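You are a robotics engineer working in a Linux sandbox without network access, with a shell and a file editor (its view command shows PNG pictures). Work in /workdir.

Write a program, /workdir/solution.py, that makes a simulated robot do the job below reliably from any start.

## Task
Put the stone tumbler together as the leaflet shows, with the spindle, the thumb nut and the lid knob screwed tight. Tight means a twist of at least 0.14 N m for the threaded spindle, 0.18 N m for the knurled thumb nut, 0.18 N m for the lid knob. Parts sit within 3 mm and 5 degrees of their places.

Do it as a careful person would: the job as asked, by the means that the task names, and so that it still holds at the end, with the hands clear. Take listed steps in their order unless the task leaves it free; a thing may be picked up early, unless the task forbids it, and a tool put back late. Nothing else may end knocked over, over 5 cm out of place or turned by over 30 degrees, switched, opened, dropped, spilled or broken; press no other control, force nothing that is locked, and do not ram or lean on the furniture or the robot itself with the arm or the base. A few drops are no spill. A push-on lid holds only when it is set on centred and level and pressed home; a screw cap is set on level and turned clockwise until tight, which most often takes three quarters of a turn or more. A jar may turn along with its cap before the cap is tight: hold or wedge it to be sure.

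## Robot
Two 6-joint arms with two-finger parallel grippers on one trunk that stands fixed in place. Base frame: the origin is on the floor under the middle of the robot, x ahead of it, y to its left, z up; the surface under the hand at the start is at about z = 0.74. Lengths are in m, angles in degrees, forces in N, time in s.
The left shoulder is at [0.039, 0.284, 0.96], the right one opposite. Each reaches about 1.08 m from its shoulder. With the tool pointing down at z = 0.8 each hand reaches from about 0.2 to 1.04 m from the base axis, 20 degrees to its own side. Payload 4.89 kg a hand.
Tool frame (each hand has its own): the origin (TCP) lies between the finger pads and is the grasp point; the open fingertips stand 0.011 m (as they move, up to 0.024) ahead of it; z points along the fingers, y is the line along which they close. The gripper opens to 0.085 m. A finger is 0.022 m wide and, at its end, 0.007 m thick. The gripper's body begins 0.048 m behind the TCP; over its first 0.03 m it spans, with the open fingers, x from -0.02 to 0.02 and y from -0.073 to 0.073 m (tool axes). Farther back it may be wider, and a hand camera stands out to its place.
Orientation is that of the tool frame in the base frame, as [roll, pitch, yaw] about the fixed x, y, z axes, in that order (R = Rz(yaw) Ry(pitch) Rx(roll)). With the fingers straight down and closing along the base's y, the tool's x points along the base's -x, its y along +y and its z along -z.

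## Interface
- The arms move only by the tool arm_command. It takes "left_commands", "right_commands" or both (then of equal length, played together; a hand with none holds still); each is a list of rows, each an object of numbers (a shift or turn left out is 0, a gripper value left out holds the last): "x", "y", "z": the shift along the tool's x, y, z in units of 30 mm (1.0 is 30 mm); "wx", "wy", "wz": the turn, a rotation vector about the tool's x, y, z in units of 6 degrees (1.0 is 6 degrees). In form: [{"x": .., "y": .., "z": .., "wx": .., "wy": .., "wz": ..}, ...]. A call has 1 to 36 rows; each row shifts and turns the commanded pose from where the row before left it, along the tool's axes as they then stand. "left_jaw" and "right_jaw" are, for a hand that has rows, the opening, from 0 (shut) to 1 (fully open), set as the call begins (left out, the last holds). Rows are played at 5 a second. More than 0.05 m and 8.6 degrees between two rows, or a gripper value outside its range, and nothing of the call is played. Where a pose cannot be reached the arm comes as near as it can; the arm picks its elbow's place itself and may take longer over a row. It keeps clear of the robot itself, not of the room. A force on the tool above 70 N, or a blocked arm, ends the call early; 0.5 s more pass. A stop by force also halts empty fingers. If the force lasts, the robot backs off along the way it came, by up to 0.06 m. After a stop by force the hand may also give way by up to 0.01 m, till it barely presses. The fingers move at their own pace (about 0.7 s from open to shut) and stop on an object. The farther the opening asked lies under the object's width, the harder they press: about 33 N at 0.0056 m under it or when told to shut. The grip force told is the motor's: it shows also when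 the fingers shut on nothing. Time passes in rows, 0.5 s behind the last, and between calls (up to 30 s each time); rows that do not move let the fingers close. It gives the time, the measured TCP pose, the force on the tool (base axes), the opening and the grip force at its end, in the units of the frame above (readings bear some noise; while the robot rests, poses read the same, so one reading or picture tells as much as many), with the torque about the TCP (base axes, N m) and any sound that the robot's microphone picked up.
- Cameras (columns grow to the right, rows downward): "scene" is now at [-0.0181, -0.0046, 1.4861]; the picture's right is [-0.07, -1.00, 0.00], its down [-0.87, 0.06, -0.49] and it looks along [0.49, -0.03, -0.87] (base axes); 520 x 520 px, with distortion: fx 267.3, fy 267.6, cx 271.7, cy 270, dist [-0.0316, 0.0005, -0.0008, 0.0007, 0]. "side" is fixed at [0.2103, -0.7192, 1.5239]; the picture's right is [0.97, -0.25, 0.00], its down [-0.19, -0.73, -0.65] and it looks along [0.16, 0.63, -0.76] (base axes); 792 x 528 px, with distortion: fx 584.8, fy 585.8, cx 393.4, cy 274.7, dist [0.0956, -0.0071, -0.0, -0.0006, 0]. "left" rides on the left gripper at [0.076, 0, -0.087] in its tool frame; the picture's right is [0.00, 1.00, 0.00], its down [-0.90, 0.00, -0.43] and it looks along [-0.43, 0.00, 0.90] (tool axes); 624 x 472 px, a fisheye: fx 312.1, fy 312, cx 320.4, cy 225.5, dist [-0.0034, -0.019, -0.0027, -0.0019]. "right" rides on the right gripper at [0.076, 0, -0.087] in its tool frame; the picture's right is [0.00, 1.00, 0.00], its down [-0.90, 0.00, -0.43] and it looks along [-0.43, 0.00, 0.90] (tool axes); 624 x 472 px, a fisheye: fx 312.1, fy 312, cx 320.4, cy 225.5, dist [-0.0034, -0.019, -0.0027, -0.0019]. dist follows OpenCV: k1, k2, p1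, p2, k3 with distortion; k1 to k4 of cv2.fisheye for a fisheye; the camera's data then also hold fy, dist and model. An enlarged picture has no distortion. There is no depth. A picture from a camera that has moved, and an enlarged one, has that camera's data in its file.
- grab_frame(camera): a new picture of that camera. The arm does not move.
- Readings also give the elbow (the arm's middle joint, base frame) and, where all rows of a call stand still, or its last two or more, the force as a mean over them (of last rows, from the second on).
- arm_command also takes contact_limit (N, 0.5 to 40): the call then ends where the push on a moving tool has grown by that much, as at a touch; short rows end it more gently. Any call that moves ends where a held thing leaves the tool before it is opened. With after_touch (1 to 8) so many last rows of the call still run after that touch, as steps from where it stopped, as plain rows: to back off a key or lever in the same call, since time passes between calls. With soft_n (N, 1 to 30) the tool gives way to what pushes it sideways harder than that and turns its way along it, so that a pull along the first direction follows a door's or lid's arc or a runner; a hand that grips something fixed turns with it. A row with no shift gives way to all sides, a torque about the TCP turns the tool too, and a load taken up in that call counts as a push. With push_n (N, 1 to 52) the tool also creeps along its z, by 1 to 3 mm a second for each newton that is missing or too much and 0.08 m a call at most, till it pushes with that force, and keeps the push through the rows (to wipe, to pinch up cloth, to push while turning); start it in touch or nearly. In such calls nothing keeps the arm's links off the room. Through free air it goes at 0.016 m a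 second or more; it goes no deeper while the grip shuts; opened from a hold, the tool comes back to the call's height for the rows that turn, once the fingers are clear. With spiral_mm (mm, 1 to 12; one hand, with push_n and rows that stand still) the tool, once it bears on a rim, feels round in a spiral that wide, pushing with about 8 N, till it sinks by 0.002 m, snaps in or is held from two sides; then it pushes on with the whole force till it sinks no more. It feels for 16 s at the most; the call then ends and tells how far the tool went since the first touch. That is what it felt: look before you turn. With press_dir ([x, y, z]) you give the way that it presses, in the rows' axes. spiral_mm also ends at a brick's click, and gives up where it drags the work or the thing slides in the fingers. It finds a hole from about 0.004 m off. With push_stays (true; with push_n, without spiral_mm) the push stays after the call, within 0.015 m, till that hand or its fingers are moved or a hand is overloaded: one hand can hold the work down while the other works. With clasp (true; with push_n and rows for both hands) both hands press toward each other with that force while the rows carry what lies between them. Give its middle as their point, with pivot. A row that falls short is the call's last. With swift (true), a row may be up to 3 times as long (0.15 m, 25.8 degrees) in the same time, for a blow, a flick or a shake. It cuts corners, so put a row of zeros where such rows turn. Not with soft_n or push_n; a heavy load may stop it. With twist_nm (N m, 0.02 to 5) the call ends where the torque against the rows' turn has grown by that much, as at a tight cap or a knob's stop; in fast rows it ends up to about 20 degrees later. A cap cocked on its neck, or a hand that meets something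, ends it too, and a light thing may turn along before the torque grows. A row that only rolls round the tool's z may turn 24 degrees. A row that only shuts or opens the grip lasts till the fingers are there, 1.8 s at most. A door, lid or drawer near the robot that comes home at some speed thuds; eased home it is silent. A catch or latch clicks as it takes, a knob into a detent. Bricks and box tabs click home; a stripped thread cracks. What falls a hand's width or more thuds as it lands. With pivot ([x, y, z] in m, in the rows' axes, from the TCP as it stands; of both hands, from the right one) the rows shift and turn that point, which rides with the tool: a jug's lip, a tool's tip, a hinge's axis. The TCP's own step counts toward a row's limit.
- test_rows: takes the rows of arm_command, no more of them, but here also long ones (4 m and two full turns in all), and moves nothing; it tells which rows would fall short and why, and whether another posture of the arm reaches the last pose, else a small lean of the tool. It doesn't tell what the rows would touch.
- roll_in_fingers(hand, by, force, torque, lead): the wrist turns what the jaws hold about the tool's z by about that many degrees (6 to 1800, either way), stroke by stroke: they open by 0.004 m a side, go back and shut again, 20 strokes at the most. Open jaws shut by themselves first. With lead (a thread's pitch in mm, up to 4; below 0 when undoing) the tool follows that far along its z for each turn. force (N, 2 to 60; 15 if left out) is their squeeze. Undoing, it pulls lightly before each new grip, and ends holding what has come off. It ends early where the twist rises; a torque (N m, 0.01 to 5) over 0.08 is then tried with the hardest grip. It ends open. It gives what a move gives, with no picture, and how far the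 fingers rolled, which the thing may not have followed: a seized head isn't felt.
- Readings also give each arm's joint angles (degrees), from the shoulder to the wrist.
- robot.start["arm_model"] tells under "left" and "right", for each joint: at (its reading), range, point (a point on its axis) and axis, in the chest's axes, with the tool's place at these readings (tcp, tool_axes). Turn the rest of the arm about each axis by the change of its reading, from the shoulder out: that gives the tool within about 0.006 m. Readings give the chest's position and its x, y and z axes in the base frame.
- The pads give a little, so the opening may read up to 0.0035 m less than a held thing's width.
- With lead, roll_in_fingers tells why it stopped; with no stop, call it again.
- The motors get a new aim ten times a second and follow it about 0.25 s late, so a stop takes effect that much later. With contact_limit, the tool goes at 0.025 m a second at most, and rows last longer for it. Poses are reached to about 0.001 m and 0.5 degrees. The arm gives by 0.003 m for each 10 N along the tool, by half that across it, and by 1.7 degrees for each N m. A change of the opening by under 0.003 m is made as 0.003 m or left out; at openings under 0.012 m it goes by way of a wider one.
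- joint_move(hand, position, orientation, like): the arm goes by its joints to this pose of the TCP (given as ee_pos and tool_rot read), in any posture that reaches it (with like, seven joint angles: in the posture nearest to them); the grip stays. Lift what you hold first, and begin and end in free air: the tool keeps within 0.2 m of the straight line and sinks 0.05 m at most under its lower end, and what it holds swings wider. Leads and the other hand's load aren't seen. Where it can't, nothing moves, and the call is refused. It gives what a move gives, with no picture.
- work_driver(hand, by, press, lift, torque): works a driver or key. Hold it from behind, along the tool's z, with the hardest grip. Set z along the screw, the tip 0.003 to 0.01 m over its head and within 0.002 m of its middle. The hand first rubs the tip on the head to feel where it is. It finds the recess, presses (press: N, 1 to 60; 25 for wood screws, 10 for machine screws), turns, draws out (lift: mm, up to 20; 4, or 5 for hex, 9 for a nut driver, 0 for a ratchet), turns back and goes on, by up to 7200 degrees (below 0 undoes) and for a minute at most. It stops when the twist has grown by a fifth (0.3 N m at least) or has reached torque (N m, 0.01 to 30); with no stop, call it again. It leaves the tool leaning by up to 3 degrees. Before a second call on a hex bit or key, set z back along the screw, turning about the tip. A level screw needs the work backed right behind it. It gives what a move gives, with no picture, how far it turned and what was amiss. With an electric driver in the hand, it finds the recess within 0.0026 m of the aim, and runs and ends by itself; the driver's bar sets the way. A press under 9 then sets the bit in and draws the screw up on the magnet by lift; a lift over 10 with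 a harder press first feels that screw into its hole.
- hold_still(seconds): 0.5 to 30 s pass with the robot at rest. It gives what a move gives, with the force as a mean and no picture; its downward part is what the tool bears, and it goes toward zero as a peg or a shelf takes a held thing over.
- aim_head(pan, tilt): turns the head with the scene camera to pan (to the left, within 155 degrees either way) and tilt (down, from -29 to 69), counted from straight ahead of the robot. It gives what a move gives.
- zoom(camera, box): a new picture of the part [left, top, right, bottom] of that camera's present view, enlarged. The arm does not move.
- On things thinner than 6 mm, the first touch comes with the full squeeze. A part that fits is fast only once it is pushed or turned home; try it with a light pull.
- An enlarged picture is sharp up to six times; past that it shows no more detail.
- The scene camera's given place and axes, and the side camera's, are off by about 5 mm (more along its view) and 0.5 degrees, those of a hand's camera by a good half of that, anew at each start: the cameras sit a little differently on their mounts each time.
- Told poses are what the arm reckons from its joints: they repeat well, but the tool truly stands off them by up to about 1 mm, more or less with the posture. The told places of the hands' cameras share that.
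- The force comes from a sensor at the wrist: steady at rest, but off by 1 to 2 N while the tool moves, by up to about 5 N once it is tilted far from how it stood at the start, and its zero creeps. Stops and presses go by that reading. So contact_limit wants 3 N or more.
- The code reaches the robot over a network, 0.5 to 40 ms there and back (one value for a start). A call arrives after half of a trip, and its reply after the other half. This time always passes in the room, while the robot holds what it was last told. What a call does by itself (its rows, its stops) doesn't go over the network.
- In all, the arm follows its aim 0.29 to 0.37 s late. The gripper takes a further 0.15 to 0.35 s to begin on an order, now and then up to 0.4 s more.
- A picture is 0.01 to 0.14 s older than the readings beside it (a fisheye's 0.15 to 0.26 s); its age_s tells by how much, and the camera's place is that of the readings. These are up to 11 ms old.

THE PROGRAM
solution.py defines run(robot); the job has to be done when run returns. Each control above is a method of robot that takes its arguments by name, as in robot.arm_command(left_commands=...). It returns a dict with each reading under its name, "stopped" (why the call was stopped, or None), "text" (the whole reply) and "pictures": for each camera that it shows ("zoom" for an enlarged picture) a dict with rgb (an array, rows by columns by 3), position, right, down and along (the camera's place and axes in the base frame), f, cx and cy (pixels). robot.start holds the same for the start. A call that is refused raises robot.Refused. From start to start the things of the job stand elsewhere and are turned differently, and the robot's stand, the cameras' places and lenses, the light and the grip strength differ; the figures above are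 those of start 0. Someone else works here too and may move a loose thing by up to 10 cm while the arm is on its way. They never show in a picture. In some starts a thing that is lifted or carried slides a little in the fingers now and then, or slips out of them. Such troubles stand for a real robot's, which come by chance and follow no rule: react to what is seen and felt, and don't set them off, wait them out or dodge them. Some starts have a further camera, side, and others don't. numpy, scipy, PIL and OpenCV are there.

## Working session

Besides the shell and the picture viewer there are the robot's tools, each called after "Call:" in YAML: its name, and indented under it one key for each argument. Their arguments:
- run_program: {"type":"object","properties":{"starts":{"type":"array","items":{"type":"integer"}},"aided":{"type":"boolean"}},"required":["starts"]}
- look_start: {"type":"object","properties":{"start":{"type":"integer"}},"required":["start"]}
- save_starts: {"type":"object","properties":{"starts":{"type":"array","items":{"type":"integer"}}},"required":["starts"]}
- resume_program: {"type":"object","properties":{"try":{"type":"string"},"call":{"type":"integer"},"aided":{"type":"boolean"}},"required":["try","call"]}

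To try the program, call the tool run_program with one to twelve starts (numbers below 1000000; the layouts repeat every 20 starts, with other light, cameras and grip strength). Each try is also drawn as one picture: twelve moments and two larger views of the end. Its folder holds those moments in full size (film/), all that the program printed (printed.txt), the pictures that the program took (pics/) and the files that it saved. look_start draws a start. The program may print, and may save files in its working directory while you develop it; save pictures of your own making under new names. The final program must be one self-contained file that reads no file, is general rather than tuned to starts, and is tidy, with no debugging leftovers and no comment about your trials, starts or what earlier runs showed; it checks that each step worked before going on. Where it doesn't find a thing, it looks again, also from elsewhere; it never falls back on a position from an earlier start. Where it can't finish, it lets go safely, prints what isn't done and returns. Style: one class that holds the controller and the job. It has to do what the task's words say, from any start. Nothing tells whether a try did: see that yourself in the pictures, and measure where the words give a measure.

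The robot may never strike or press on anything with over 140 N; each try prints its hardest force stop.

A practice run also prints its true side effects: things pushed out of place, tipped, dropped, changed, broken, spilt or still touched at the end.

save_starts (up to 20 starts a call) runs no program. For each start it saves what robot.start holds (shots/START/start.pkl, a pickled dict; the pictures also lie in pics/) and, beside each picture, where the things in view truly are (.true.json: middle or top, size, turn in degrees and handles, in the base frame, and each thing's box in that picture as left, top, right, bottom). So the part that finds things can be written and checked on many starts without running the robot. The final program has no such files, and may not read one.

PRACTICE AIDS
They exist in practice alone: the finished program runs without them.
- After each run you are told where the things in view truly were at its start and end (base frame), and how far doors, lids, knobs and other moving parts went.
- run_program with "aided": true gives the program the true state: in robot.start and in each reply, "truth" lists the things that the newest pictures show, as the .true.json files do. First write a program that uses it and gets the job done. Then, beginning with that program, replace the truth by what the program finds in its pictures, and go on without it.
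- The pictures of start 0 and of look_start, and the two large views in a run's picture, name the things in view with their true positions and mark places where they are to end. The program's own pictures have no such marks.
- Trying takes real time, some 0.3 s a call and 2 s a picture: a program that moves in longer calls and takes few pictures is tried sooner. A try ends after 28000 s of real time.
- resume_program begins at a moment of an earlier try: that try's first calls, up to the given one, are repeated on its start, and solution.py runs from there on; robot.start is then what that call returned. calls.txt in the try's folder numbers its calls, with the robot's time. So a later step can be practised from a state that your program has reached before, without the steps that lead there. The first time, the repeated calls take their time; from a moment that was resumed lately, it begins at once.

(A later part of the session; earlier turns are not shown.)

Call:
run_program:
  starts: [0,2,5,6,1,9,10,11,12,13,14,15]
  aided: true

```text
start 0: the program ran to its end; ended at 754 s after 427 calls; force stops 0; side effects: none; picture: runs/021_start0/film.png
truly, at the start (base frame, m): tumbler base middle [0.392, -0.04, 0.775], turned -79.0 degrees; coil spring middle [0.418, 0.295, 0.765], turned -31.0 degrees; coil spring middle [0.288, 0.137, 0.765], turned 10.0 degrees; coil spring middle [0.355, 0.167, 0.765], turned 19.0 degrees; coil spring middle [0.395, 0.211, 0.765], turned 131.0 degrees; tumbler deck middle [0.49, 0.207, 0.771], turned -84.0 degrees; tumbler bowl middle [0.354, -0.249, 0.783], turned 92.0 degrees; thick washer middle [0.258, -0.408, 0.744], turned -31.0 degrees; tumbler lid middle [0.509, -0.323, 0.757], turned 92.0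 degrees; threaded spindle middle [0.278, 0.223, 0.758], turned -141.0 degrees; knurled thumb nut middle [0.387, -0.37, 0.755], turned 92.0 degrees; lid knob middle [0.51, -0.202, 0.759], turned 70.0 degrees; deck board middle [0.42, 0.219, 0.746], turned -84.0 degrees; tumbler leaflet middle [0.722, 0.017, 0.873], turned -89.0 degrees; bowl board middle [0.431, -0.286, 0.746], turned -88.0 degrees
truly, at the end (base frame, m): tumbler base middle [0.392, -0.04, 0.775], turned -79.0 degrees; coil spring middle [0.346, -0.01, 0.816], turned -20.0 degrees; coil spring middle [0.436, -0.07, 0.816], turned 11.0 degrees; coil spring middle [0.362, -0.085, 0.816], turned 24.0 degrees; coil spring middle [0.421, 0.005, 0.816], turned 128.0 degrees; tumbler deck middle [0.391, -0.041, 0.844], turned -78.0 degrees; tumbler bowl middle [0.391, -0.041, 0.871], turned 96.0 degrees; thick washer middle [0.391, -0.041, 0.887], turned -29.0 degrees; tumbler lid middle [0.509, -0.323, 0.757], turned 92.0 degrees; threaded spindle middle [0.391, -0.041, 0.894], turned 49.0 degrees; knurled thumb nut middle [0.387, -0.37, 0.755], turned 92.0 degrees; lid knob middle [0.51, -0.202, 0.759], turned 70.0 degrees; deck board middle [0.42, 0.219, 0.746], turned -84.0 degrees; bowl board middle [0.431, -0.286, 0.746], turned -88.0 degrees
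Trouble: the fingers did not close on the thumb nut.
Trouble: the fingers did not close on the thumb nut.
Trouble: the fingers did not close on the thumb nut.
Trouble: the fingers did not close on the thumb nut.
Trouble: the fingers did not close on the thumb nut.
Trouble: the fingers did not close on the thumb nut.
Trouble: the fingers did not close on the thumb nut.
Trouble: the fingers did not close on the thumb nut.
Not done: thumb nut, lid, lid knob.
placed 8 t 754.2

start 2: the program ran to its end; ended at 794 s after 441 calls; force stops 0; side effects: none; picture: runs/021_start2/film.png
truly, at the start (base frame, m): tumbler base middle [0.53, -0.039, 0.775], turned 8.0 degrees; coil spring middle [0.513, 0.275, 0.765], turned -18.0 degrees; coil spring middle [0.309, 0.069, 0.756], turned 162.0 degrees; coil spring middle [0.296, 0.173, 0.749], turned 102.0 degrees; coil spring middle [0.431, 0.234, 0.765], turned -9.0 degrees; tumbler deck middle [0.552, 0.163, 0.771], turned -91.0 degrees; tumbler bowl middle [0.407, -0.247, 0.783], turned 91.0 degrees; thick washer middle [0.396, -0.351, 0.753], turned -5.0 degrees; tumbler lid middle [0.56, -0.325, 0.757], turned 91.0 degrees; threaded spindle middle [0.385, 0.288, 0.758], turned 56.0 degrees; knurled thumb nut middle [0.459, -0.365, 0.755], turned 163.0 degrees; lid knob middle [0.552, -0.198, 0.759], turned -30.0 degrees; bowl board middle [0.483, -0.286, 0.746], turned -89.0 degrees; tumbler leaflet middle [0.763, -0.038, 0.873], turned -89.0 degrees; deck board middle [0.485, 0.184, 0.746], turned -91.0 degrees
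truly, at the end (base frame, m): tumbler base middle [0.53, -0.039, 0.775], turned 8.0 degrees; coil spring middle [0.562, 0.004, 0.816], turned -19.0 degrees; coil spring middle [0.487, -0.007, 0.816], turned 133.0 degrees; coil spring middle [0.497, -0.083, 0.816], turned 27.0 degrees; coil spring middle [0.573, -0.072, 0.816], turned -11.0 degrees; tumbler deck middle [0.529, -0.04, 0.844], turned -82.0 degrees; tumbler bowl middle [0.53, -0.04, 0.871], turned 91.0 degrees; thick washer middle [0.53, -0.041, 0.887], turned -5.0 degrees; tumbler lid middle [0.56, -0.325, 0.757], turned 91.0 degrees; threaded spindle middle [0.529, -0.04, 0.894], turned -129.0 degrees; knurled thumb nut middle [0.459, -0.365, 0.755], turned 163.0 degrees; lid knob middle [0.552, -0.198, 0.759], turned -30.0 degrees; bowl board middle [0.483, -0.286, 0.746], turned -89.0 degrees; deck board middle [0.485, 0.184, 0.746], turned -91.0 degrees
Trouble: the fingers did not close on the thumb nut.
Trouble: the fingers did not close on the thumb nut.
Trouble: the fingers did not close on the thumb nut.
Trouble: the fingers did not close on the thumb nut.
Trouble: the fingers did not close on the thumb nut.
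Trouble: the fingers did not close on the thumb nut.
Trouble: the fingers did not close on the thumb nut.
Trouble: the fingers did not close on the thumb nut.
Not done: thumb nut, lid, lid knob.
placed 8 t 794.3

start 5: the program ran to its end; ended at 773 s after 438 calls; force stops 0; side effects: none; picture: runs/021_start5/film.png
truly, at the start (base frame, m): tumbler base middle [0.42, -0.082, 0.775], turned 84.0 degrees; coil spring middle [0.341, 0.21, 0.765], turned -135.0 degrees; coil spring middle [0.393, 0.105, 0.765], turned 164.0 degrees; coil spring middle [0.258, 0.087, 0.756], turned -143.0 degrees; coil spring middle [0.376, 0.046, 0.765], turned 58.0 degrees; tumbler deck middle [0.491, 0.117, 0.771], turned -89.0 degrees; tumbler bowl middle [0.347, -0.281, 0.783], turned 88.0 degrees; thick washer middle [0.317, -0.425, 0.753], turned 31.0 degrees; tumbler lid middle [0.495, -0.368, 0.757], turned 88.0 degrees; threaded spindle middle [0.471, 0.222, 0.758], turned 85.0 degrees; knurled thumb nut middle [0.369, -0.405, 0.755], turned 88.0 degrees; lid knob middle [0.524, -0.247, 0.759], turned 88.0 degrees; tumbler leaflet middle [0.722, -0.121, 0.873], turned -95.0 degrees; deck board middle [0.423, 0.137, 0.746], turned -89.0 degrees; bowl board middle [0.421, -0.325, 0.746], turned -92.0 degrees
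truly, at the end (base frame, m): tumbler base middle [0.42, -0.082, 0.775], turned 84.0 degrees; coil spring middle [0.378, -0.116, 0.816], turned -137.0 degrees; coil spring middle [0.386, -0.04, 0.816], turned 153.0 degrees; coil spring middle [0.453, -0.124, 0.816], turned -141.0 degrees; coil spring middle [0.462, -0.048, 0.816], turned 67.0 degrees; tumbler deck middle [0.42, -0.083, 0.844], turned -96.0 degrees; tumbler bowl middle [0.42, -0.083, 0.871], turned 87.0 degrees; thick washer middle [0.42, -0.083, 0.887], turned 24.0 degrees; tumbler lid middle [0.495, -0.368, 0.757], turned 88.0 degrees; threaded spindle middle [0.42, -0.083, 0.894], turned 57.0 degrees; knurled thumb nut middle [0.369, -0.405, 0.755], turned 88.0 degrees; lid knob middle [0.524, -0.247, 0.759], turned 88.0 degrees; bowl board middle [0.421, -0.325, 0.746], turned -92.0 degrees; deck board middle [0.423, 0.137, 0.746], turned -89.0 degrees
Trouble: the fingers did not close on the thumb nut.
Trouble: the fingers did not close on the thumb nut.
Trouble: the fingers did not close on the thumb nut.
Trouble: the fingers did not close on the thumb nut.
Trouble: the fingers did not close on the thumb nut.
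Trouble: the fingers did not close on the thumb nut.
Trouble: the fingers did not close on the thumb nut.
Trouble: the fingers did not close on the thumb nut.
Not done: thumb nut, lid, lid knob.
placed 8 t 772.7

start 6: the program ran to its end; ended at 945 s after 537 calls; force stops 0; side effects: none; picture: runs/021_start6/film.png
truly, at the start (base frame, m): tumbler base middle [0.492, 0.02, 0.775], turned -95.0 degrees; coil spring middle [0.433, 0.367, 0.756], turned 157.0 degrees; coil spring middle [0.257, 0.185, 0.756], turned 130.0 degrees; coil spring middle [0.391, 0.23, 0.765], turned -91.0 degrees; coil spring middle [0.317, 0.305, 0.765], turned -43.0 degrees; tumbler deck middle [0.493, 0.22, 0.771], turned -90.0 degrees; tumbler bowl middle [0.334, -0.18, 0.783], turned 92.0 degrees; thick washer middle [0.301, -0.289, 0.753], turned 71.0 degrees; tumbler lid middle [0.488, -0.256, 0.757], turned 92.0 degrees; threaded spindle middle [0.375, 0.301, 0.758], turned 75.0 degrees; knurled thumb nut middle [0.437, -0.127, 0.755], turned -50.0 degrees; lid knob middle [0.487, -0.13, 0.759], turned 2.0 degrees; tumbler leaflet middle [0.709, 0.023, 0.873], turned -94.0 degrees; bowl board middle [0.411, -0.218, 0.746], turned -88.0 degrees; deck board middle [0.425, 0.24, 0.746], turned -90.0 degrees
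truly, at the end (base frame, m): tumbler base middle [0.492, 0.02, 0.775], turned -95.0 degrees; coil spring middle [0.533, 0.054, 0.816], turned 152.0 degrees; coil spring middle [0.45, -0.014, 0.816], turned 131.0 degrees; coil spring middle [0.458, 0.061, 0.816], turned -92.0 degrees; coil spring middle [0.526, -0.022, 0.816], turned -28.0 degrees; tumbler deck middle [0.492, 0.02, 0.844], turned -96.0 degrees; tumbler bowl middle [0.492, 0.021, 0.871], turned 92.0 degrees; thick washer middle [0.491, 0.02, 0.887], turned 68.0 degrees; tumbler lid middle [0.488, -0.256, 0.757], turned 92.0 degrees; threaded spindle middle [0.492, 0.02, 0.894], turned -130.0 degrees; knurled thumb nut middle [0.437, -0.127, 0.755], turned -50.0 degrees; lid knob middle [0.487, -0.13, 0.759], turned 2.0 degrees; bowl board middle [0.411, -0.218, 0.746], turned -88.0 degrees; deck board middle [0.425, 0.24, 0.746], turned -90.0 degrees
Trouble: the spindle left the fingers.
Trouble: the spindle left the fingers.
Trouble: the fingers did not close on the thumb nut.
Trouble: the fingers did not close on the thumb nut.
Trouble: the fingers did not close on the thumb nut.
Trouble: the fingers did not close on the thumb nut.
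Trouble: the fingers did not close on the thumb nut.
Trouble: the fingers did not close on the thumb nut.
Trouble: the fingers did not close on the thumb nut.
Trouble: the fingers did not close on the thumb nut.
Not done: thumb nut, lid, lid knob.
placed 8 t 944.7

start 1: the program ran to its end; ended at 780 s after 423 calls; force stops 0; side effects: none; picture: runs/021_start1/film.png
truly, at the start (base frame, m): tumbler base middle [0.402, 0.019, 0.775], turned -92.0 degrees; coil spring middle [0.288, 0.087, 0.749], turned -1.0 degrees; coil spring middle [0.318, 0.158, 0.765], turned -55.0 degrees; coil spring middle [0.318, 0.279, 0.765], turned 87.0 degrees; coil spring middle [0.347, 0.224, 0.765], turned 16.0 degrees; tumbler deck middle [0.493, 0.232, 0.771], turned -86.0 degrees; tumbler bowl middle [0.358, -0.176, 0.783], turned 88.0 degrees; thick washer middle [0.318, -0.296, 0.753], turned 88.0 degrees; tumbler lid middle [0.508, -0.261, 0.757], turned 88.0 degrees; threaded spindle middle [0.388, 0.253, 0.758], turned 167.0 degrees; knurled thumb nut middle [0.257, -0.354, 0.746], turned 97.0 degrees; lid knob middle [0.509, -0.131, 0.759], turned -163.0 degrees; tumbler leaflet middle [0.719, 0.059, 0.873], turned -89.0 degrees; deck board middle [0.424, 0.248, 0.746], turned -86.0 degrees; bowl board middle [0.433, -0.218, 0.746], turned -92.0 degrees
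truly, at the end (base frame, m): tumbler base middle [0.402, 0.019, 0.775], turned -92.0 degrees; coil spring middle [0.365, 0.058, 0.816], turned -40.0 degrees; coil spring middle [0.441, 0.056, 0.816], turned -55.0 degrees; coil spring middle [0.438, -0.021, 0.816], turned 86.0 degrees; coil spring middle [0.362, -0.017, 0.816], turned 20.0 degrees; tumbler deck middle [0.401, 0.019, 0.844], turned -92.0 degrees; tumbler bowl middle [0.401, 0.02, 0.871], turned 89.0 degrees; thick washer middle [0.401, 0.019, 0.887], turned 140.0 degrees; tumbler lid middle [0.508, -0.261, 0.757], turned 88.0 degrees; threaded spindle middle [0.401, 0.019, 0.894], turned -112.0 degrees; knurled thumb nut middle [0.257, -0.354, 0.746], turned 97.0 degrees; lid knob middle [0.509, -0.131, 0.759], turned -163.0 degrees; bowl board middle [0.433, -0.218, 0.746], turned -92.0 degrees; deck board middle [0.424, 0.248, 0.746], turned -86.0 degrees
Trouble: the fingers did not close on the thumb nut.
Trouble: the fingers did not close on the thumb nut.
Trouble: the fingers did not close on the thumb nut.
Trouble: the fingers did not close on the thumb nut.
Trouble: the fingers did not close on the thumb nut.
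Trouble: the fingers did not close on the thumb nut.
Trouble: the fingers did not close on the thumb nut.
Trouble: the fingers did not close on the thumb nut.
Not done: thumb nut, lid, lid knob.
placed 8 t 780.1

start 9: the program ran to its end; ended at 728 s after 413 calls; force stops 0; side effects: none; picture: runs/021_start9/film.png
truly, at the start (base frame, m): tumbler base middle [0.548, 0.021, 0.775], turned 4.0 degrees; coil spring middle [0.432, 0.268, 0.765], turned -162.0 degrees; coil spring middle [0.395, 0.259, 0.765], turned 134.0 degrees; coil spring middle [0.393, 0.17, 0.765], turned 124.0 degrees; coil spring middle [0.344, 0.299, 0.765], turned 96.0 degrees; tumbler deck middle [0.538, 0.239, 0.771], turned -86.0 degrees; tumbler bowl middle [0.385, -0.2, 0.783], turned 94.0 degrees; thick washer middle [0.398, -0.3, 0.753], turned 122.0 degrees; tumbler lid middle [0.542, -0.268, 0.757], turned 94.0 degrees; threaded spindle middle [0.416, 0.216, 0.758], turned -29.0 degrees; knurled thumb nut middle [0.503, -0.144, 0.755], turned -72.0 degrees; lid knob middle [0.557, -0.145, 0.759], turned 94.0 degrees; tumbler leaflet middle [0.775, 0.064, 0.873], turned -92.0 degrees; bowl board middle [0.464, -0.234, 0.746], turned -86.0 degrees; deck board middle [0.469, 0.254, 0.746], turned -86.0 degrees
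truly, at the end (base frame, m): tumbler base middle [0.548, 0.021, 0.775], turned 4.0 degrees; coil spring middle [0.512, -0.019, 0.816], turned 177.0 degrees; coil spring middle [0.588, -0.014, 0.816], turned 134.0 degrees; coil spring middle [0.583, 0.062, 0.816], turned -154.0 degrees; coil spring middle [0.507, 0.057, 0.816], turned 101.0 degrees; tumbler deck middle [0.547, 0.022, 0.844], turned -86.0 degrees; tumbler bowl middle [0.547, 0.022, 0.871], turned 96.0 degrees; thick washer middle [0.548, 0.022, 0.887], turned 121.0 degrees; tumbler lid middle [0.542, -0.268, 0.757], turned 94.0 degrees; threaded spindle middle [0.547, 0.022, 0.894], turned -137.0 degrees; knurled thumb nut middle [0.503, -0.144, 0.755], turned -72.0 degrees; lid knob middle [0.557, -0.145, 0.759], turned 94.0 degrees; bowl board middle [0.464, -0.234, 0.746], turned -86.0 degrees; deck board middle [0.469, 0.254, 0.746], turned -86.0 degrees
Trouble: the fingers did not close on the thumb nut.
Trouble: the fingers did not close on the thumb nut.
Trouble: the fingers did not close on the thumb nut.
Trouble: the fingers did not close on the thumb nut.
Trouble: the fingers did not close on the thumb nut.
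Trouble: the fingers did not close on the thumb nut.
Trouble: the fingers did not close on the thumb nut.
Trouble: the fingers did not close on the thumb nut.
Not done: thumb nut, lid, lid knob.
placed 8 t 728.1

start 10: the program ran to its end; ended at 770 s after 435 calls; force stops 0; side effects: none; picture: runs/021_start10/film.png
truly, at the start (base frame, m): tumbler base middle [0.476, 0.026, 0.775], turned -87.0 degrees; coil spring middle [0.363, 0.274, 0.765], turned -109.0 degrees; coil spring middle [0.407, 0.268, 0.765], turned 55.0 degrees; coil spring middle [0.405, 0.321, 0.765], turned -158.0 degrees; coil spring middle [0.463, 0.348, 0.765], turned -58.0 degrees; tumbler deck middle [0.545, 0.224, 0.771], turned -95.0 degrees; tumbler bowl middle [0.391, -0.179, 0.783], turned 90.0 degrees; thick washer middle [0.354, -0.301, 0.753], turned 90.0 degrees; tumbler lid middle [0.542, -0.26, 0.757], turned 90.0 degrees; threaded spindle middle [0.41, 0.181, 0.758], turned -101.0 degrees; knurled thumb nut middle [0.522, -0.146, 0.755], turned -97.0 degrees; lid knob middle [0.567, -0.138, 0.759], turned 90.0 degrees; tumbler leaflet middle [0.776, -0.025, 0.873], turned -90.0 degrees; deck board middle [0.479, 0.25, 0.746], turned -95.0 degrees; bowl board middle [0.467, -0.22, 0.746], turned -90.0 degrees
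truly, at the end (base frame, m): tumbler base middle [0.476, 0.026, 0.775], turned -87.0 degrees; coil spring middle [0.44, -0.013, 0.816], turned -111.0 degrees; coil spring middle [0.435, 0.062, 0.816], turned 51.0 degrees; coil spring middle [0.515, -0.009, 0.816], turned -157.0 degrees; coil spring middle [0.511, 0.067, 0.816], turned -60.0 degrees; tumbler deck middle [0.475, 0.027, 0.844], turned -87.0 degrees; tumbler bowl middle [0.474, 0.027, 0.871], turned 89.0 degrees; thick washer middle [0.474, 0.027, 0.887], turned 91.0 degrees; tumbler lid middle [0.542, -0.26, 0.757], turned 90.0 degrees; threaded spindle middle [0.475, 0.027, 0.894], turned -155.0 degrees; knurled thumb nut middle [0.522, -0.146, 0.755], turned -97.0 degrees; lid knob middle [0.567, -0.138, 0.759], turned 90.0 degrees; bowl board middle [0.467, -0.22, 0.746], turned -90.0 degrees; deck board middle [0.479, 0.25, 0.746], turned -95.0 degrees
Trouble: the fingers did not close on the thumb nut.
Trouble: the fingers did not close on the thumb nut.
Trouble: the fingers did not close on the thumb nut.
Trouble: the fingers did not close on the thumb nut.
Trouble: the fingers did not close on the thumb nut.
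Trouble: the fingers did not close on the thumb nut.
Trouble: the fingers did not close on the thumb nut.
Trouble: the fingers did not close on the thumb nut.
Not done: thumb nut, lid, lid knob.
placed 8 t 770.5

start 11: the program ran to its end; ended at 786 s after 455 calls; force stops 0; side effects: none; picture: runs/021_start11/film.png
truly, at the start (base frame, m): tumbler base middle [0.385, -0.038, 0.775], turned 6.0 degrees; coil spring middle [0.404, 0.207, 0.765], turned 29.0 degrees; coil spring middle [0.351, 0.223, 0.765], turned -164.0 degrees; coil spring middle [0.26, 0.232, 0.756], turned 35.0 degrees; coil spring middle [0.394, 0.125, 0.765], turned 45.0 degrees; tumbler deck middle [0.521, 0.284, 0.771], turned 95.0 degrees; tumbler bowl middle [0.348, -0.229, 0.783], turned 90.0 degrees; thick washer middle [0.308, -0.339, 0.753], turned -143.0 degrees; tumbler lid middle [0.499, -0.31, 0.757], turned 90.0 degrees; threaded spindle middle [0.333, 0.15, 0.758], turned -61.0 degrees; knurled thumb nut middle [0.381, -0.411, 0.746], turned 46.0 degrees; lid knob middle [0.524, -0.188, 0.759], turned 90.0 degrees; tumbler leaflet middle [0.713, -0.008, 0.873], turned -88.0 degrees; bowl board middle [0.423, -0.27, 0.746], turned -90.0 degrees; deck board middle [0.434, 0.215, 0.746], turned -88.0 degrees
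truly, at the end (base frame, m): tumbler base middle [0.385, -0.038, 0.775], turned 6.0 degrees; coil spring middle [0.344, -0.003, 0.816], turned 27.0 degrees; coil spring middle [0.35, -0.079, 0.816], turned -153.0 degrees; coil spring middle [0.426, -0.072, 0.816], turned 29.0 degrees; coil spring middle [0.419, 0.004, 0.816], turned 52.0 degrees; tumbler deck middle [0.385, -0.038, 0.844], turned 95.0 degrees; tumbler bowl middle [0.385, -0.037, 0.871], turned 90.0 degrees; thick washer middle [0.385, -0.038, 0.887], turned -137.0 degrees; tumbler lid middle [0.499, -0.31, 0.757], turned 90.0 degrees; threaded spindle middle [0.385, -0.038, 0.894], turned -155.0 degrees; knurled thumb nut middle [0.381, -0.411, 0.746], turned 46.0 degrees; lid knob middle [0.524, -0.188, 0.759], turned 90.0 degrees; deck board middle [0.434, 0.215, 0.746], turned -88.0 degrees; bowl board middle [0.423, -0.27, 0.746], turned -90.0 degrees
Trouble: the fingers did not close on the washer.
Trouble: the fingers did not close on the thumb nut.
Trouble: the fingers did not close on the thumb nut.
Trouble: the fingers did not close on the thumb nut.
Trouble: the fingers did not close on the thumb nut.
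Trouble: the fingers did not close on the thumb nut.
Trouble: the fingers did not close on the thumb nut.
Trouble: the fingers did not close on the thumb nut.
Trouble: the fingers did not close on the thumb nut.
Not done: thumb nut, lid, lid knob.
placed 8 t 786.3

start 12: the program ran to its end; ended at 918 s after 502 calls; force stops 0; side effects: none; picture: runs/021_start12/film.png
truly, at the start (base frame, m): tumbler base middle [0.48, -0.096, 0.775], turned -90.0 degrees; coil spring middle [0.337, 0.117, 0.765], turned -75.0 degrees; coil spring middle [0.383, 0.175, 0.765], turned -82.0 degrees; coil spring middle [0.373, 0.075, 0.765], turned -88.0 degrees; coil spring middle [0.412, 0.135, 0.765], turned 54.0 degrees; tumbler deck middle [0.56, 0.142, 0.771], turned -100.0 degrees; tumbler bowl middle [0.403, -0.278, 0.783], turned 88.0 degrees; thick washer middle [0.34, -0.386, 0.753], turned 173.0 degrees; tumbler lid middle [0.552, -0.363, 0.757], turned 88.0 degrees; threaded spindle middle [0.453, 0.262, 0.758], turned 71.0 degrees; knurled thumb nut middle [0.445, -0.39, 0.755], turned -85.0 degrees; lid knob middle [0.552, -0.229, 0.759], turned -176.0 degrees; bowl board middle [0.477, -0.321, 0.746], turned -92.0 degrees; deck board middle [0.462, 0.163, 0.746], turned -96.0 degrees; tumbler leaflet middle [0.765, -0.097, 0.873], turned -89.0 degrees
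truly, at the end (base frame, m): tumbler base middle [0.48, -0.096, 0.775], turned -90.0 degrees; coil spring middle [0.441, -0.058, 0.816], turned -66.0 degrees; coil spring middle [0.518, -0.133, 0.816], turned -67.0 degrees; coil spring middle [0.518, -0.057, 0.816], turned -85.0 degrees; coil spring middle [0.442, -0.134, 0.816], turned 57.0 degrees; tumbler deck middle [0.48, -0.095, 0.844], turned -90.0 degrees; tumbler bowl middle [0.479, -0.094, 0.871], turned 88.0 degrees; thick washer middle [0.48, -0.094, 0.887], turned 173.0 degrees; tumbler lid middle [0.552, -0.363, 0.757], turned 88.0 degrees; threaded spindle middle [0.48, -0.095, 0.894], turned -52.0 degrees; knurled thumb nut middle [0.445, -0.39, 0.755], turned -85.0 degrees; lid knob middle [0.552, -0.229, 0.759], turned -176.0 degrees; deck board middle [0.462, 0.163, 0.746], turned -96.0 degrees; bowl board middle [0.477, -0.321, 0.746], turned -92.0 degrees
Trouble: the spring left the fingers.
Trouble: the spring left the fingers.
Trouble: the spindle left the fingers.
Trouble: the fingers did not close on the thumb nut.
Trouble: the fingers did not close on the thumb nut.
Trouble: the fingers did not close on the thumb nut.
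Trouble: the fingers did not close on the thumb nut.
Trouble: the fingers did not close on the thumb nut.
Trouble: the fingers did not close on the thumb nut.
Trouble: the fingers did not close on the thumb nut.
Trouble: the fingers did not close on the thumb nut.
Not done: thumb nut, lid, lid knob.
placed 8 t 918.1

start 13: the program ran to its end; ended at 816 s after 453 calls; force stops 0; side effects: none; picture: runs/021_start13/film.png
truly, at the start (base frame, m): tumbler base middle [0.468, -0.027, 0.775], turned -92.0 degrees; coil spring middle [0.388, 0.242, 0.765], turned -16.0 degrees; coil spring middle [0.297, 0.27, 0.765], turned -135.0 degrees; coil spring middle [0.359, 0.147, 0.765], turned 172.0 degrees; coil spring middle [0.327, 0.182, 0.765], turned -172.0 degrees; tumbler deck middle [0.5, 0.186, 0.771], turned -89.0 degrees; tumbler bowl middle [0.341, -0.28, 0.783], turned 99.0 degrees; thick washer middle [0.301, -0.402, 0.753], turned 44.0 degrees; tumbler lid middle [0.504, -0.336, 0.757], turned 99.0 degrees; threaded spindle middle [0.43, 0.311, 0.758], turned 107.0 degrees; knurled thumb nut middle [0.39, -0.379, 0.755], turned -120.0 degrees; lid knob middle [0.533, -0.205, 0.759], turned -179.0 degrees; deck board middle [0.431, 0.204, 0.746], turned -89.0 degrees; tumbler leaflet middle [0.726, -0.064, 0.873], turned -92.0 degrees; bowl board middle [0.422, -0.308, 0.746], turned -81.0 degrees
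truly, at the end (base frame, m): tumbler base middle [0.468, -0.027, 0.775], turned -92.0 degrees; coil spring middle [0.432, 0.013, 0.816], turned -21.0 degrees; coil spring middle [0.428, -0.063, 0.816], turned -136.0 degrees; coil spring middle [0.508, 0.009, 0.816], turned 173.0 degrees; coil spring middle [0.504, -0.067, 0.816], turned -170.0 degrees; tumbler deck middle [0.468, -0.027, 0.844], turned -93.0 degrees; tumbler bowl middle [0.467, -0.026, 0.871], turned 101.0 degrees; thick washer middle [0.468, -0.027, 0.887], turned 33.0 degrees; tumbler lid middle [0.504, -0.336, 0.757], turned 99.0 degrees; threaded spindle middle [0.468, -0.027, 0.894], turned 51.0 degrees; knurled thumb nut middle [0.39, -0.379, 0.755], turned -120.0 degrees; lid knob middle [0.533, -0.205, 0.759], turned -179.0 degrees; bowl board middle [0.422, -0.308, 0.746], turned -81.0 degrees; deck board middle [0.431, 0.204, 0.746], turned -89.0 degrees
Trouble: the fingers did not close on the thumb nut.
Trouble: the fingers did not close on the thumb nut.
Trouble: the fingers did not close on the thumb nut.
Trouble: the fingers did not close on the thumb nut.
Trouble: the fingers did not close on the thumb nut.
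Trouble: the fingers did not close on the thumb nut.
Trouble: the fingers did not close on the thumb nut.
Trouble: the fingers did not close on the thumb nut.
Not done: thumb nut, lid, lid knob.
placed 8 t 816.0

start 14: the program ran to its end; ended at 809 s after 445 calls; force stops 0; side effects: none; picture: runs/021_start14/film.png
truly, at the start (base frame, m): tumbler base middle [0.443, 0.073, 0.775], turned -93.0 degrees; coil spring middle [0.4, 0.384, 0.765], turned 34.0 degrees; coil spring middle [0.234, 0.297, 0.749], turned -87.0 degrees; coil spring middle [0.379, 0.332, 0.765], turned -34.0 degrees; coil spring middle [0.452, 0.414, 0.765], turned -130.0 degrees; tumbler deck middle [0.493, 0.295, 0.771], turned -88.0 degrees; tumbler bowl middle [0.352, -0.147, 0.783], turned 89.0 degrees; thick washer middle [0.296, -0.25, 0.753], turned 123.0 degrees; tumbler lid middle [0.502, -0.231, 0.757], turned 89.0 degrees; threaded spindle middle [0.391, 0.443, 0.754], turned 134.0 degrees; knurled thumb nut middle [0.377, -0.27, 0.755], turned 89.0 degrees; lid knob middle [0.495, -0.108, 0.759], turned 59.0 degrees; tumbler leaflet middle [0.726, 0.045, 0.873], turned -95.0 degrees; bowl board middle [0.427, -0.189, 0.746], turned -91.0 degrees; deck board middle [0.424, 0.313, 0.746], turned -88.0 degrees
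truly, at the end (base frame, m): tumbler base middle [0.443, 0.073, 0.775], turned -93.0 degrees; coil spring middle [0.482, 0.109, 0.816], turned 115.0 degrees; coil spring middle [0.402, 0.037, 0.816], turned 3.0 degrees; coil spring middle [0.478, 0.033, 0.816], turned -30.0 degrees; coil spring middle [0.406, 0.113, 0.816], turned -127.0 degrees; tumbler deck middle [0.442, 0.072, 0.844], turned -93.0 degrees; tumbler bowl middle [0.441, 0.072, 0.871], turned 90.0 degrees; thick washer middle [0.442, 0.072, 0.887], turned 122.0 degrees; tumbler lid middle [0.502, -0.231, 0.757], turned 89.0 degrees; threaded spindle middle [0.442, 0.072, 0.894], turned -131.0 degrees; knurled thumb nut middle [0.377, -0.27, 0.755], turned 89.0 degrees; lid knob middle [0.495, -0.108, 0.759], turned 59.0 degrees; bowl board middle [0.427, -0.189, 0.746], turned -91.0 degrees; deck board middle [0.424, 0.313, 0.746], turned -88.0 degrees
Trouble: the spring left the fingers.
Trouble: the fingers did not close on the thumb nut.
Trouble: the fingers did not close on the thumb nut.
Trouble: the fingers did not close on the thumb nut.
Trouble: the fingers did not close on the thumb nut.
Trouble: the fingers did not close on the thumb nut.
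Trouble: the fingers did not close on the thumb nut.
Trouble: the fingers did not close on the thumb nut.
Trouble: the fingers did not close on the thumb nut.
Not done: thumb nut, lid, lid knob.
placed 8 t 808.7

start 15: the program ran to its end; ended at 810 s after 445 calls; force stops 0; side effects: none; picture: runs/021_start15/film.png
truly, at the start (base frame, m): tumbler base middle [0.495, -0.038, 0.775], turned -95.0 degrees; coil spring middle [0.426, 0.31, 0.765], turned -137.0 degrees; coil spring middle [0.494, 0.17, 0.765], turned 145.0 degrees; coil spring middle [0.424, 0.124, 0.765], turned 97.0 degrees; coil spring middle [0.455, 0.17, 0.765], turned -81.0 degrees; tumbler deck middle [0.616, 0.182, 0.771], turned -170.0 degrees; tumbler bowl middle [0.456, -0.232, 0.783], turned 88.0 degrees; thick washer middle [0.416, -0.353, 0.753], turned 88.0 degrees; tumbler lid middle [0.605, -0.318, 0.757], turned 88.0 degrees; threaded spindle middle [0.472, 0.243, 0.758], turned 122.0 degrees; knurled thumb nut middle [0.48, -0.335, 0.755], turned -74.0 degrees; lid knob middle [0.633, -0.197, 0.759], turned 88.0 degrees; tumbler leaflet middle [0.818, 0.0, 0.873], turned -94.0 degrees; bowl board middle [0.531, -0.275, 0.746], turned -92.0 degrees; deck board middle [0.522, 0.204, 0.746], turned -94.0 degrees
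truly, at the end (base frame, m): tumbler base middle [0.495, -0.038, 0.775], turned -95.0 degrees; coil spring middle [0.535, -0.003, 0.816], turned -134.0 degrees; coil spring middle [0.453, -0.073, 0.816], turned 148.0 degrees; coil spring middle [0.46, 0.003, 0.816], turned 108.0 degrees; coil spring middle [0.529, -0.079, 0.816], turned -75.0 degrees; tumbler deck middle [0.494, -0.037, 0.844], turned 175.0 degrees; tumbler bowl middle [0.493, -0.037, 0.871], turned 88.0 degrees; thick washer middle [0.494, -0.037, 0.887], turned -129.0 degrees; tumbler lid middle [0.605, -0.318, 0.757], turned 88.0 degrees; threaded spindle middle [0.494, -0.037, 0.894], turned 67.0 degrees; knurled thumb nut middle [0.48, -0.335, 0.755], turned -74.0 degrees; lid knob middle [0.633, -0.197, 0.759], turned 88.0 degrees; deck board middle [0.522, 0.204, 0.746], turned -94.0 degrees; bowl board middle [0.531, -0.275, 0.746], turned -92.0 degrees
Trouble: the spindle left the fingers.
Trouble: the washer left the fingers.
Trouble: the fingers did not close on the thumb nut.
Trouble: the fingers did not close on the thumb nut.
Trouble: the fingers did not close on the thumb nut.
Trouble: the fingers did not close on the thumb nut.
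Trouble: the fingers did not close on the thumb nut.
Trouble: the fingers did not close on the thumb nut.
Trouble: the fingers did not close on the thumb nut.
Trouble: the fingers did not close on the thumb nut.
Not done: thumb nut, lid, lid knob.
placed 8 t 810.0
```

```bash
cd /workdir; ls; ls dev dev/src; wc -l dev/src/*; cat dev/src/g_job.py
```

```text
__pycache__
dev
my
pics
runs
shots
solution.py
start0
dev:
build.sh
c1.py
ds.py
e1.py
e10.py
e11.py
e2.py
e3.py
e4.py
e5.py
e6.py
e7.py
e8.py
e9.py
ed.py
hook.py
kin.py
lg.sh
lib0.py
mont.py
p1.py
src
util.py
vw.py

dev/src:
a_head.py
b_motion.py
c_see.py
d_shape.py
e_find.py
f_plan.py
g_job.py
  162 dev/src/a_head.py
  164 dev/src/b_motion.py
   81 dev/src/c_see.py
   45 dev/src/d_shape.py
  164 dev/src/e_find.py
  138 dev/src/f_plan.py
  289 dev/src/g_job.py
 1043 total
    # -------------------------------------------------------------- handling

    def take(self, thing, grip):
        hand, part = self.hand, thing.part
        tip = grip.place[2] + grip.axes[2, 2] * finger_reach(part.width)
        over = grip.place + UP * (self.top_of(self.loose + [thing]) + 0.02 - tip)
        self.travel(hand, over, grip.axes, part.width + JAW_PLAY)
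        if self.feel_to(hand, grip.place) > 0.003:
            raise RuntimeError(f'the fingers met something on their way to the {part.name}')
        if abs(self.set_jaw(hand, 0) - part.width) > 0.004:
            self.let_go(part)
            raise RuntimeError(f'the fingers did not close on the {part.name}')
        place, axes = self.pose(hand)
        foot = axes.T @ (thing.foot - place)
        foot[1] = np.sign(foot[1]) * BOWL_HELD * (part is BOWL)
        self.load = Record(part=part, grip=grip, foot=foot)
        if grip.purpose == 'stand':
            start, _, half = part.lying[0]
            self.load.end = foot + axes.T @ (UP * half + turned(z=grip.end) @ AHEAD * start)
            self.load.slope = self.slope_of(thing)
        self.loose = [other for other in self.loose if other is not thing]

    def let_go(self, part):
        """Opens the fingers and lifts them clear."""
        self.load = None
        self.set_jaw(self.hand, part.width + JAW_PLAY)
        place, axes = self.aim[self.hand]
        self.move(self.hand, (place + UP * (part.height - part.tip + 0.015), axes), step=0.015)

    def put_down(self):
        release = self.choose_release()
        self.travel(self.hand, release.place + UP * 0.025, release.axes)
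        self.feel_to(self.hand, release.place - UP * 0.01, force=4)
        self.let_go(self.load.part)

    def fetch(self, part, on_tumbler):
        """Ends with the part upright in an upright hand, having stood it up or shifted it as needed."""
        for _ in range(TRIES):
            thing, grip = self.find(part, on_tumbler)
            self.take(thing, grip)
            if grip.purpose == 'fit':
                return
            self.put_down()
            on_tumbler = False
        raise RuntimeError(f'the {part.name} would not stand within reach')

    def load_foot(self):
        place, axes = self.pose(self.hand)
        return place + axes @ self.load.foot

    def see_load(self):
        """Looks whether the load has slid in the fingers."""
        part, expected, (place, axes) = self.load.part, self.load_foot(), self.pose(self.hand)
        rings = [ring for ring in part.rings if ring[0] > HALF_FINGER]
        if rings:
            view = self.look(self.hand, expected + UP * rings[0][1], part.radius + 0.015)
            foot, clarity = self.fit_rings(view, rings, expected, 0.006, rises=np.arange(-0.012, 0.013, 0.002))
            self.robot.say('load', part.name, 'expected', self.load.foot, 'seen', axes.T @ (foot - place), round(clarity, 2))
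            self.robot.held(part, place, axes)
            slide = foot - expected
            if clarity > 0.35:
                self.load.foot = self.load.foot + axes.T @ np.where(np.abs(slide) > 0.0025, slide, 0)

    # ------------------------------------------------------------ assembling

    def seat_of(self, part):
        """Where the next part's foot belongs, going by the base or by the last part."""
        if part is SPRING:
            return pegs_of(self.base.centre, self.base.yaw)[len(self.placed)]
        return at_height(self.base.centre if part is DECK else self.placed[-1].foot, part.seat)

    def sight(self, part):
        """Where the load's foot belongs, as seen from straight over the peg, stud or rod that takes it."""
        if part in (SPRING, DECK):
            marks = [(BASE, BASE_PEG if part is SPRING else BASE_DISC, 0.006, GREEN)]
        else:
            last, stub = self.placed[-1].part, DECK if part is SPINDLE else SPINDLE
            marks = [(last.seat, last.crown, 0.006, COLOURS), (stub.seat, stub.rings[-1], 0.003, COLOURS)]
        seat, seen = self.seat_of(part), False
        place = seat - DOWN @ self.mount[self.hand][0] + AHEAD * 0.012 * (part is DECK)
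        top = max(self.tumbler_top(), self.top_of(self.loose))
        self.travel(self.hand, at_height(place, top + self.load.foot[2] + 0.02), DOWN)
        level, (radius, height), _, _ = marks[0]
        view = self.look(self.hand, at_height(seat, level + height), radius + 0.012)
        for level, ring, search, mix in marks:
            foot, clarity = self.fit_rings(view, [ring], at_height(seat, level), search, mix)
            self.robot.say('sight', part.name, foot, round(clarity, 2))
            if clarity > CLEAR:
                seat, seen = at_height(foot, part.seat), True
        if not seen:
            self.put_down()
            self.follow_base()
            raise RuntimeError(f'the place for the {part.name} was not where it had been')
        return seat

    def deck_yaw(self):
        """Shows the deck's underside to the other hand's camera; gives its pegs' yaw less the hand's."""
        hand, other, side = self.hand, OTHER[self.hand], SIDE[self.hand]
        middle = np.array([max(self.base.centre[0], 0.45), self.base.centre[1], 0.])
        self.travel(hand, middle + [0., side * 0.2, 0.92], facing(lean_x=-side * 30))
        self.travel(other, middle + [0., side * 0.03, 0.9], tilted(side * 90, -55), FULL_JAW)
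        foot, axes = self.load_foot(), self.pose(hand)[1] @ DOWN
        view = self.look(other, foot, 0.085, axes)
        self.park(other)
        sheet = self.sheet(view, foot + axes[:, 2] * 0.003, 0.075, 0.0005, axes, TONES)
        brightness = np.ascontiguousarray(sheet.image[..., 0])
        brush = cv2.getStructuringElement(cv2.MORPH_ELLIPSE, (41, 41))
        pegs = cv2.GaussianBlur(np.minimum(cv2.morphologyEx(brightness, cv2.MORPH_TOPHAT, brush), 0.5), (0, 0), 6)
        best = 0., 0.
        for yaw in np.arange(-45, 45, 0.25):
            cells = np.rint(150 + np.array(pegs_of(0., yaw)) / 0.0005).astype(int)
            score = sum(pegs[y - 16:y + 17, x - 16:x + 17] for x, y, _ in cells).max() / 4
            best = max(best, (score, yaw))
        self.robot.say('deck yaw', best)
        self.robot.held(DECK, *self.pose(hand))
        if best[0] < 0.12:
            raise RuntimeError("the deck's pegs were not seen")
        return best[1]

    def deck_is_keyed(self):
        """Tries with a light twist whether the deck's pegs are in the springs."""
        place, axes = self.aim[self.hand]
        self.move(self.hand, (place + UP * 0.002, axes))
        self.roll(5, 0.5, twist_nm=0.06)
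        keyed = bool(self.now['stopped'])
        self.move(self.hand, (place, axes))
        return keyed

    def lower(self, seat):
        """Lowers the load, feeling round for the way in where it is held up; gives whether it went in."""
        hand, part = self.hand, self.load.part

        def short():
            return self.load_foot()[2] - seat[2]

        for _ in range(3):
            self.feel_to(hand, self.aim[hand][0] - UP * (short() + 0.003))
            if short() > part.thread + 0.0025:
                self.see_load()
            before = short()
            self.robot.say('short by', round(before, 4))
            if before < part.thread + 0.0025:
                break
            self.play(hand, STILL, push_n=8, spiral_mm=3)
            if short() > before - 0.0035:
                break
        return short() < part.slack and (part is not DECK or self.deck_is_keyed())

    def insert(self, part):
        """Sets the load onto its peg, stud or rod; gives where its foot belongs."""
        axes = DOWN
        if part is DECK:
            corners = np.array([complex(*spring.foot[:2]) for spring in self.placed])
            springs_yaw = np.angle(-np.sum((corners - corners.mean()) ** 4), deg=True) / 4
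            axes = facing(wrapped(springs_yaw - self.deck_yaw(), 90))
        for _ in range(2):
            seat = self.sight(part)
            self.see_load()
            self.travel(self.hand, at_height(seat, self.tumbler_top() + 0.008) - axes @ self.load.foot, axes)
            if self.lower(seat):
                return seat
        raise RuntimeError(f'the {part.name} would not go into its place')

    def roll(self, angle, step, pitch=0., **options):
        """Turns the working hand clockwise about its own axis, following a thread; gives how far it went."""
        count = int(np.ceil(abs(angle) / step))
        row = {'wz': angle / count / 6, 'z': pitch * angle / count / 360 / 0.03}
        before = angles_of(self.pose(self.hand)[1])[0]
        self.play(self.hand, [row] * count + STILL, **options)
        self.aim[self.hand] = self.pose(self.hand)
        return before - angles_of(self.pose(self.hand)[1])[0]

    def regrip(self, part, place):
        """Lets go of a threaded part, winds the wrist back and takes hold again; gives the twist read while free."""
        hand, load, self.load = self.hand, self.load, None
        self.set_jaw(hand, part.width + 0.012)
        self.move(hand, (place + UP * 0.001, facing(angles_of(self.aim[hand][1])[0])))
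        self.roll(angles_of(self.aim[hand][1])[0] - STROKE / 2, 24)
        self.move(hand, (place, facing(STROKE / 2)))
        idle, self.load = self.now[hand + '_moment'][2], load
        self.set_jaw(hand, 0)
        return idle

    def tighten(self, enough):
        """Turns on in small steps till the twist is enough; gives the greatest that held for two steps."""
        twist, last = 0., 0.
        while twist < enough and angles_of(self.aim[self.hand][1])[0] > -STROKE / 2:
            went = self.roll(4, 2)
            felt = self.now[self.hand + '_moment'][2]
            twist, last = max(twist, (felt + last) / 2), felt
            if went < 1:
                break
        return twist

    def screw(self, part, seat):
        """Runs the load down its thread stroke by stroke and tightens it."""
        home = seat + UP * (part.tip + finger_reach(part.width))
        left = min(self.load_foot()[2] - seat[2], part.thread)
        left -= part.pitch * self.roll(STROKE / 2, 12, push_n=4, twist_nm=0.1) / 360
        seated = 0
        for _ in range(int(360 / STROKE * part.thread / part.pitch) + TRIES):
            idle = max(0., self.regrip(part, home + UP * max(left, 0.) * (part is SPINDLE)))
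            if not seated:
                step = 8 if left > 1.5 * part.pitch else 4
                left -= part.pitch * self.roll(STROKE, step, part.pitch, twist_nm=0.08) / 360
                if not self.now['stopped']:
                    continue
            twist = self.tighten(idle + part.tight + 0.08) - idle
            self.robot.say('left', round(left, 4), 'idle', idle, 'twists', round(twist, 3))
            if twist > part.tight + (0.075 if seated < 2 else 0.035):
                return
            seated += twist > 0.08
        raise RuntimeError(f'the {part.name} did not come tight')

    def seen_on_seat(self, part):
        """The part as it sits on the peg, stud or rod that takes it, if a slanting look shows it there."""
        seat = self.seat_of(part)
        view = self.look_down(seat + UP * part.rings[0][1], 0.11, 0.18 + part.radius / 2)
        rises = np.arange(-0.002, self.tumbler_top() - part.seat, 0.002)
        foot, clarity = self.fit_rings(view, part.rings, seat, 0.003, rises=rises) if view else (seat, 0.)
        self.robot.say('on seat', part.name, (foot - seat) * 1000, round(clarity, 2))
        return thing_at(part, foot) if clarity > 0.5 else None

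    def check(self, part, seat):
        """Looks whether a part stands in its place, and gives it as it stands."""
        view = self.look_down(seat + UP * part.rings[0][1], part.radius + 0.012, 0.14 + 1.5 * part.radius)
        foot, clarity = self.fit_rings(view, part.rings, seat, 0.004, rises=(-0.002, 0., 0.002)) if view else (seat, 0.)
        self.robot.say('check', part.name, (foot - seat) * 1000, round(clarity, 2))
        if clarity < CLEAR:
            raise RuntimeError(f'the {part.name} is not in its place')
        return thing_at(part, at_height(foot, part.seat))

    def install(self, look_back):
        """Fits the next part. With look_back, it first looks whether an earlier try left it on the tumbler."""
        part = STEPS[len(self.placed)]
        look_back = look_back or self.robot.always
        thing = look_back and self.seen_on_seat(part)
        if thing:
            seat = at_height(thing.foot, part.seat)
            self.take(thing, next(grip for grip in self.grips(thing) if grip.yaw == grip.tilt == 0))
        else:
            self.fetch(part, look_back)
        if not (thing and self.lower(seat)):
            seat = self.insert(part)
        try:
            if part.pitch:
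                self.screw(part, seat)
        finally:
            self.let_go(part)
        self.seen_on_seat(part)
        self.placed.append(self.check(part, seat))

    # --------------------------------------------------------------- the job

    def prepare(self, _):
        """Finds the base and the boards, and puts both hands' cameras right."""
        self.work_with('left')
        self.base = self.find_base()
        for hand in HANDS:
            self.work_with(hand)
            if not self.calibrate():
                raise RuntimeError('the base was not seen clearly')
            self.boards[hand] = self.find_board()

    def withdraw(self, _):
        for hand in HANDS:
            self.park(hand)

    def persist(self, step):
        """Tries a step with empty hands till it works, every other time looking back; gives whether it did."""
        for attempt in range(TRIES):
            try:
                if self.load:
                    self.put_down()
                step(attempt % 2 == 1)
                return True
            except (RuntimeError, self.robot.Refused) as trouble:
                self.robot.say('TROUBLE', trouble)
                print(f'Trouble: {trouble}.')
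        return False

    def run(self):
        going = self.persist(self.prepare)
        while going and len(self.placed) < len(STEPS):
            going = self.persist(self.install)
        if not self.persist(self.withdraw):
            print('The hands are not clear.')
        undone = ', '.join(part.name for part in STEPS[len(self.placed):])
        print(f'Not done: {undone}.' if undone else 'The tumbler is put together.')
```

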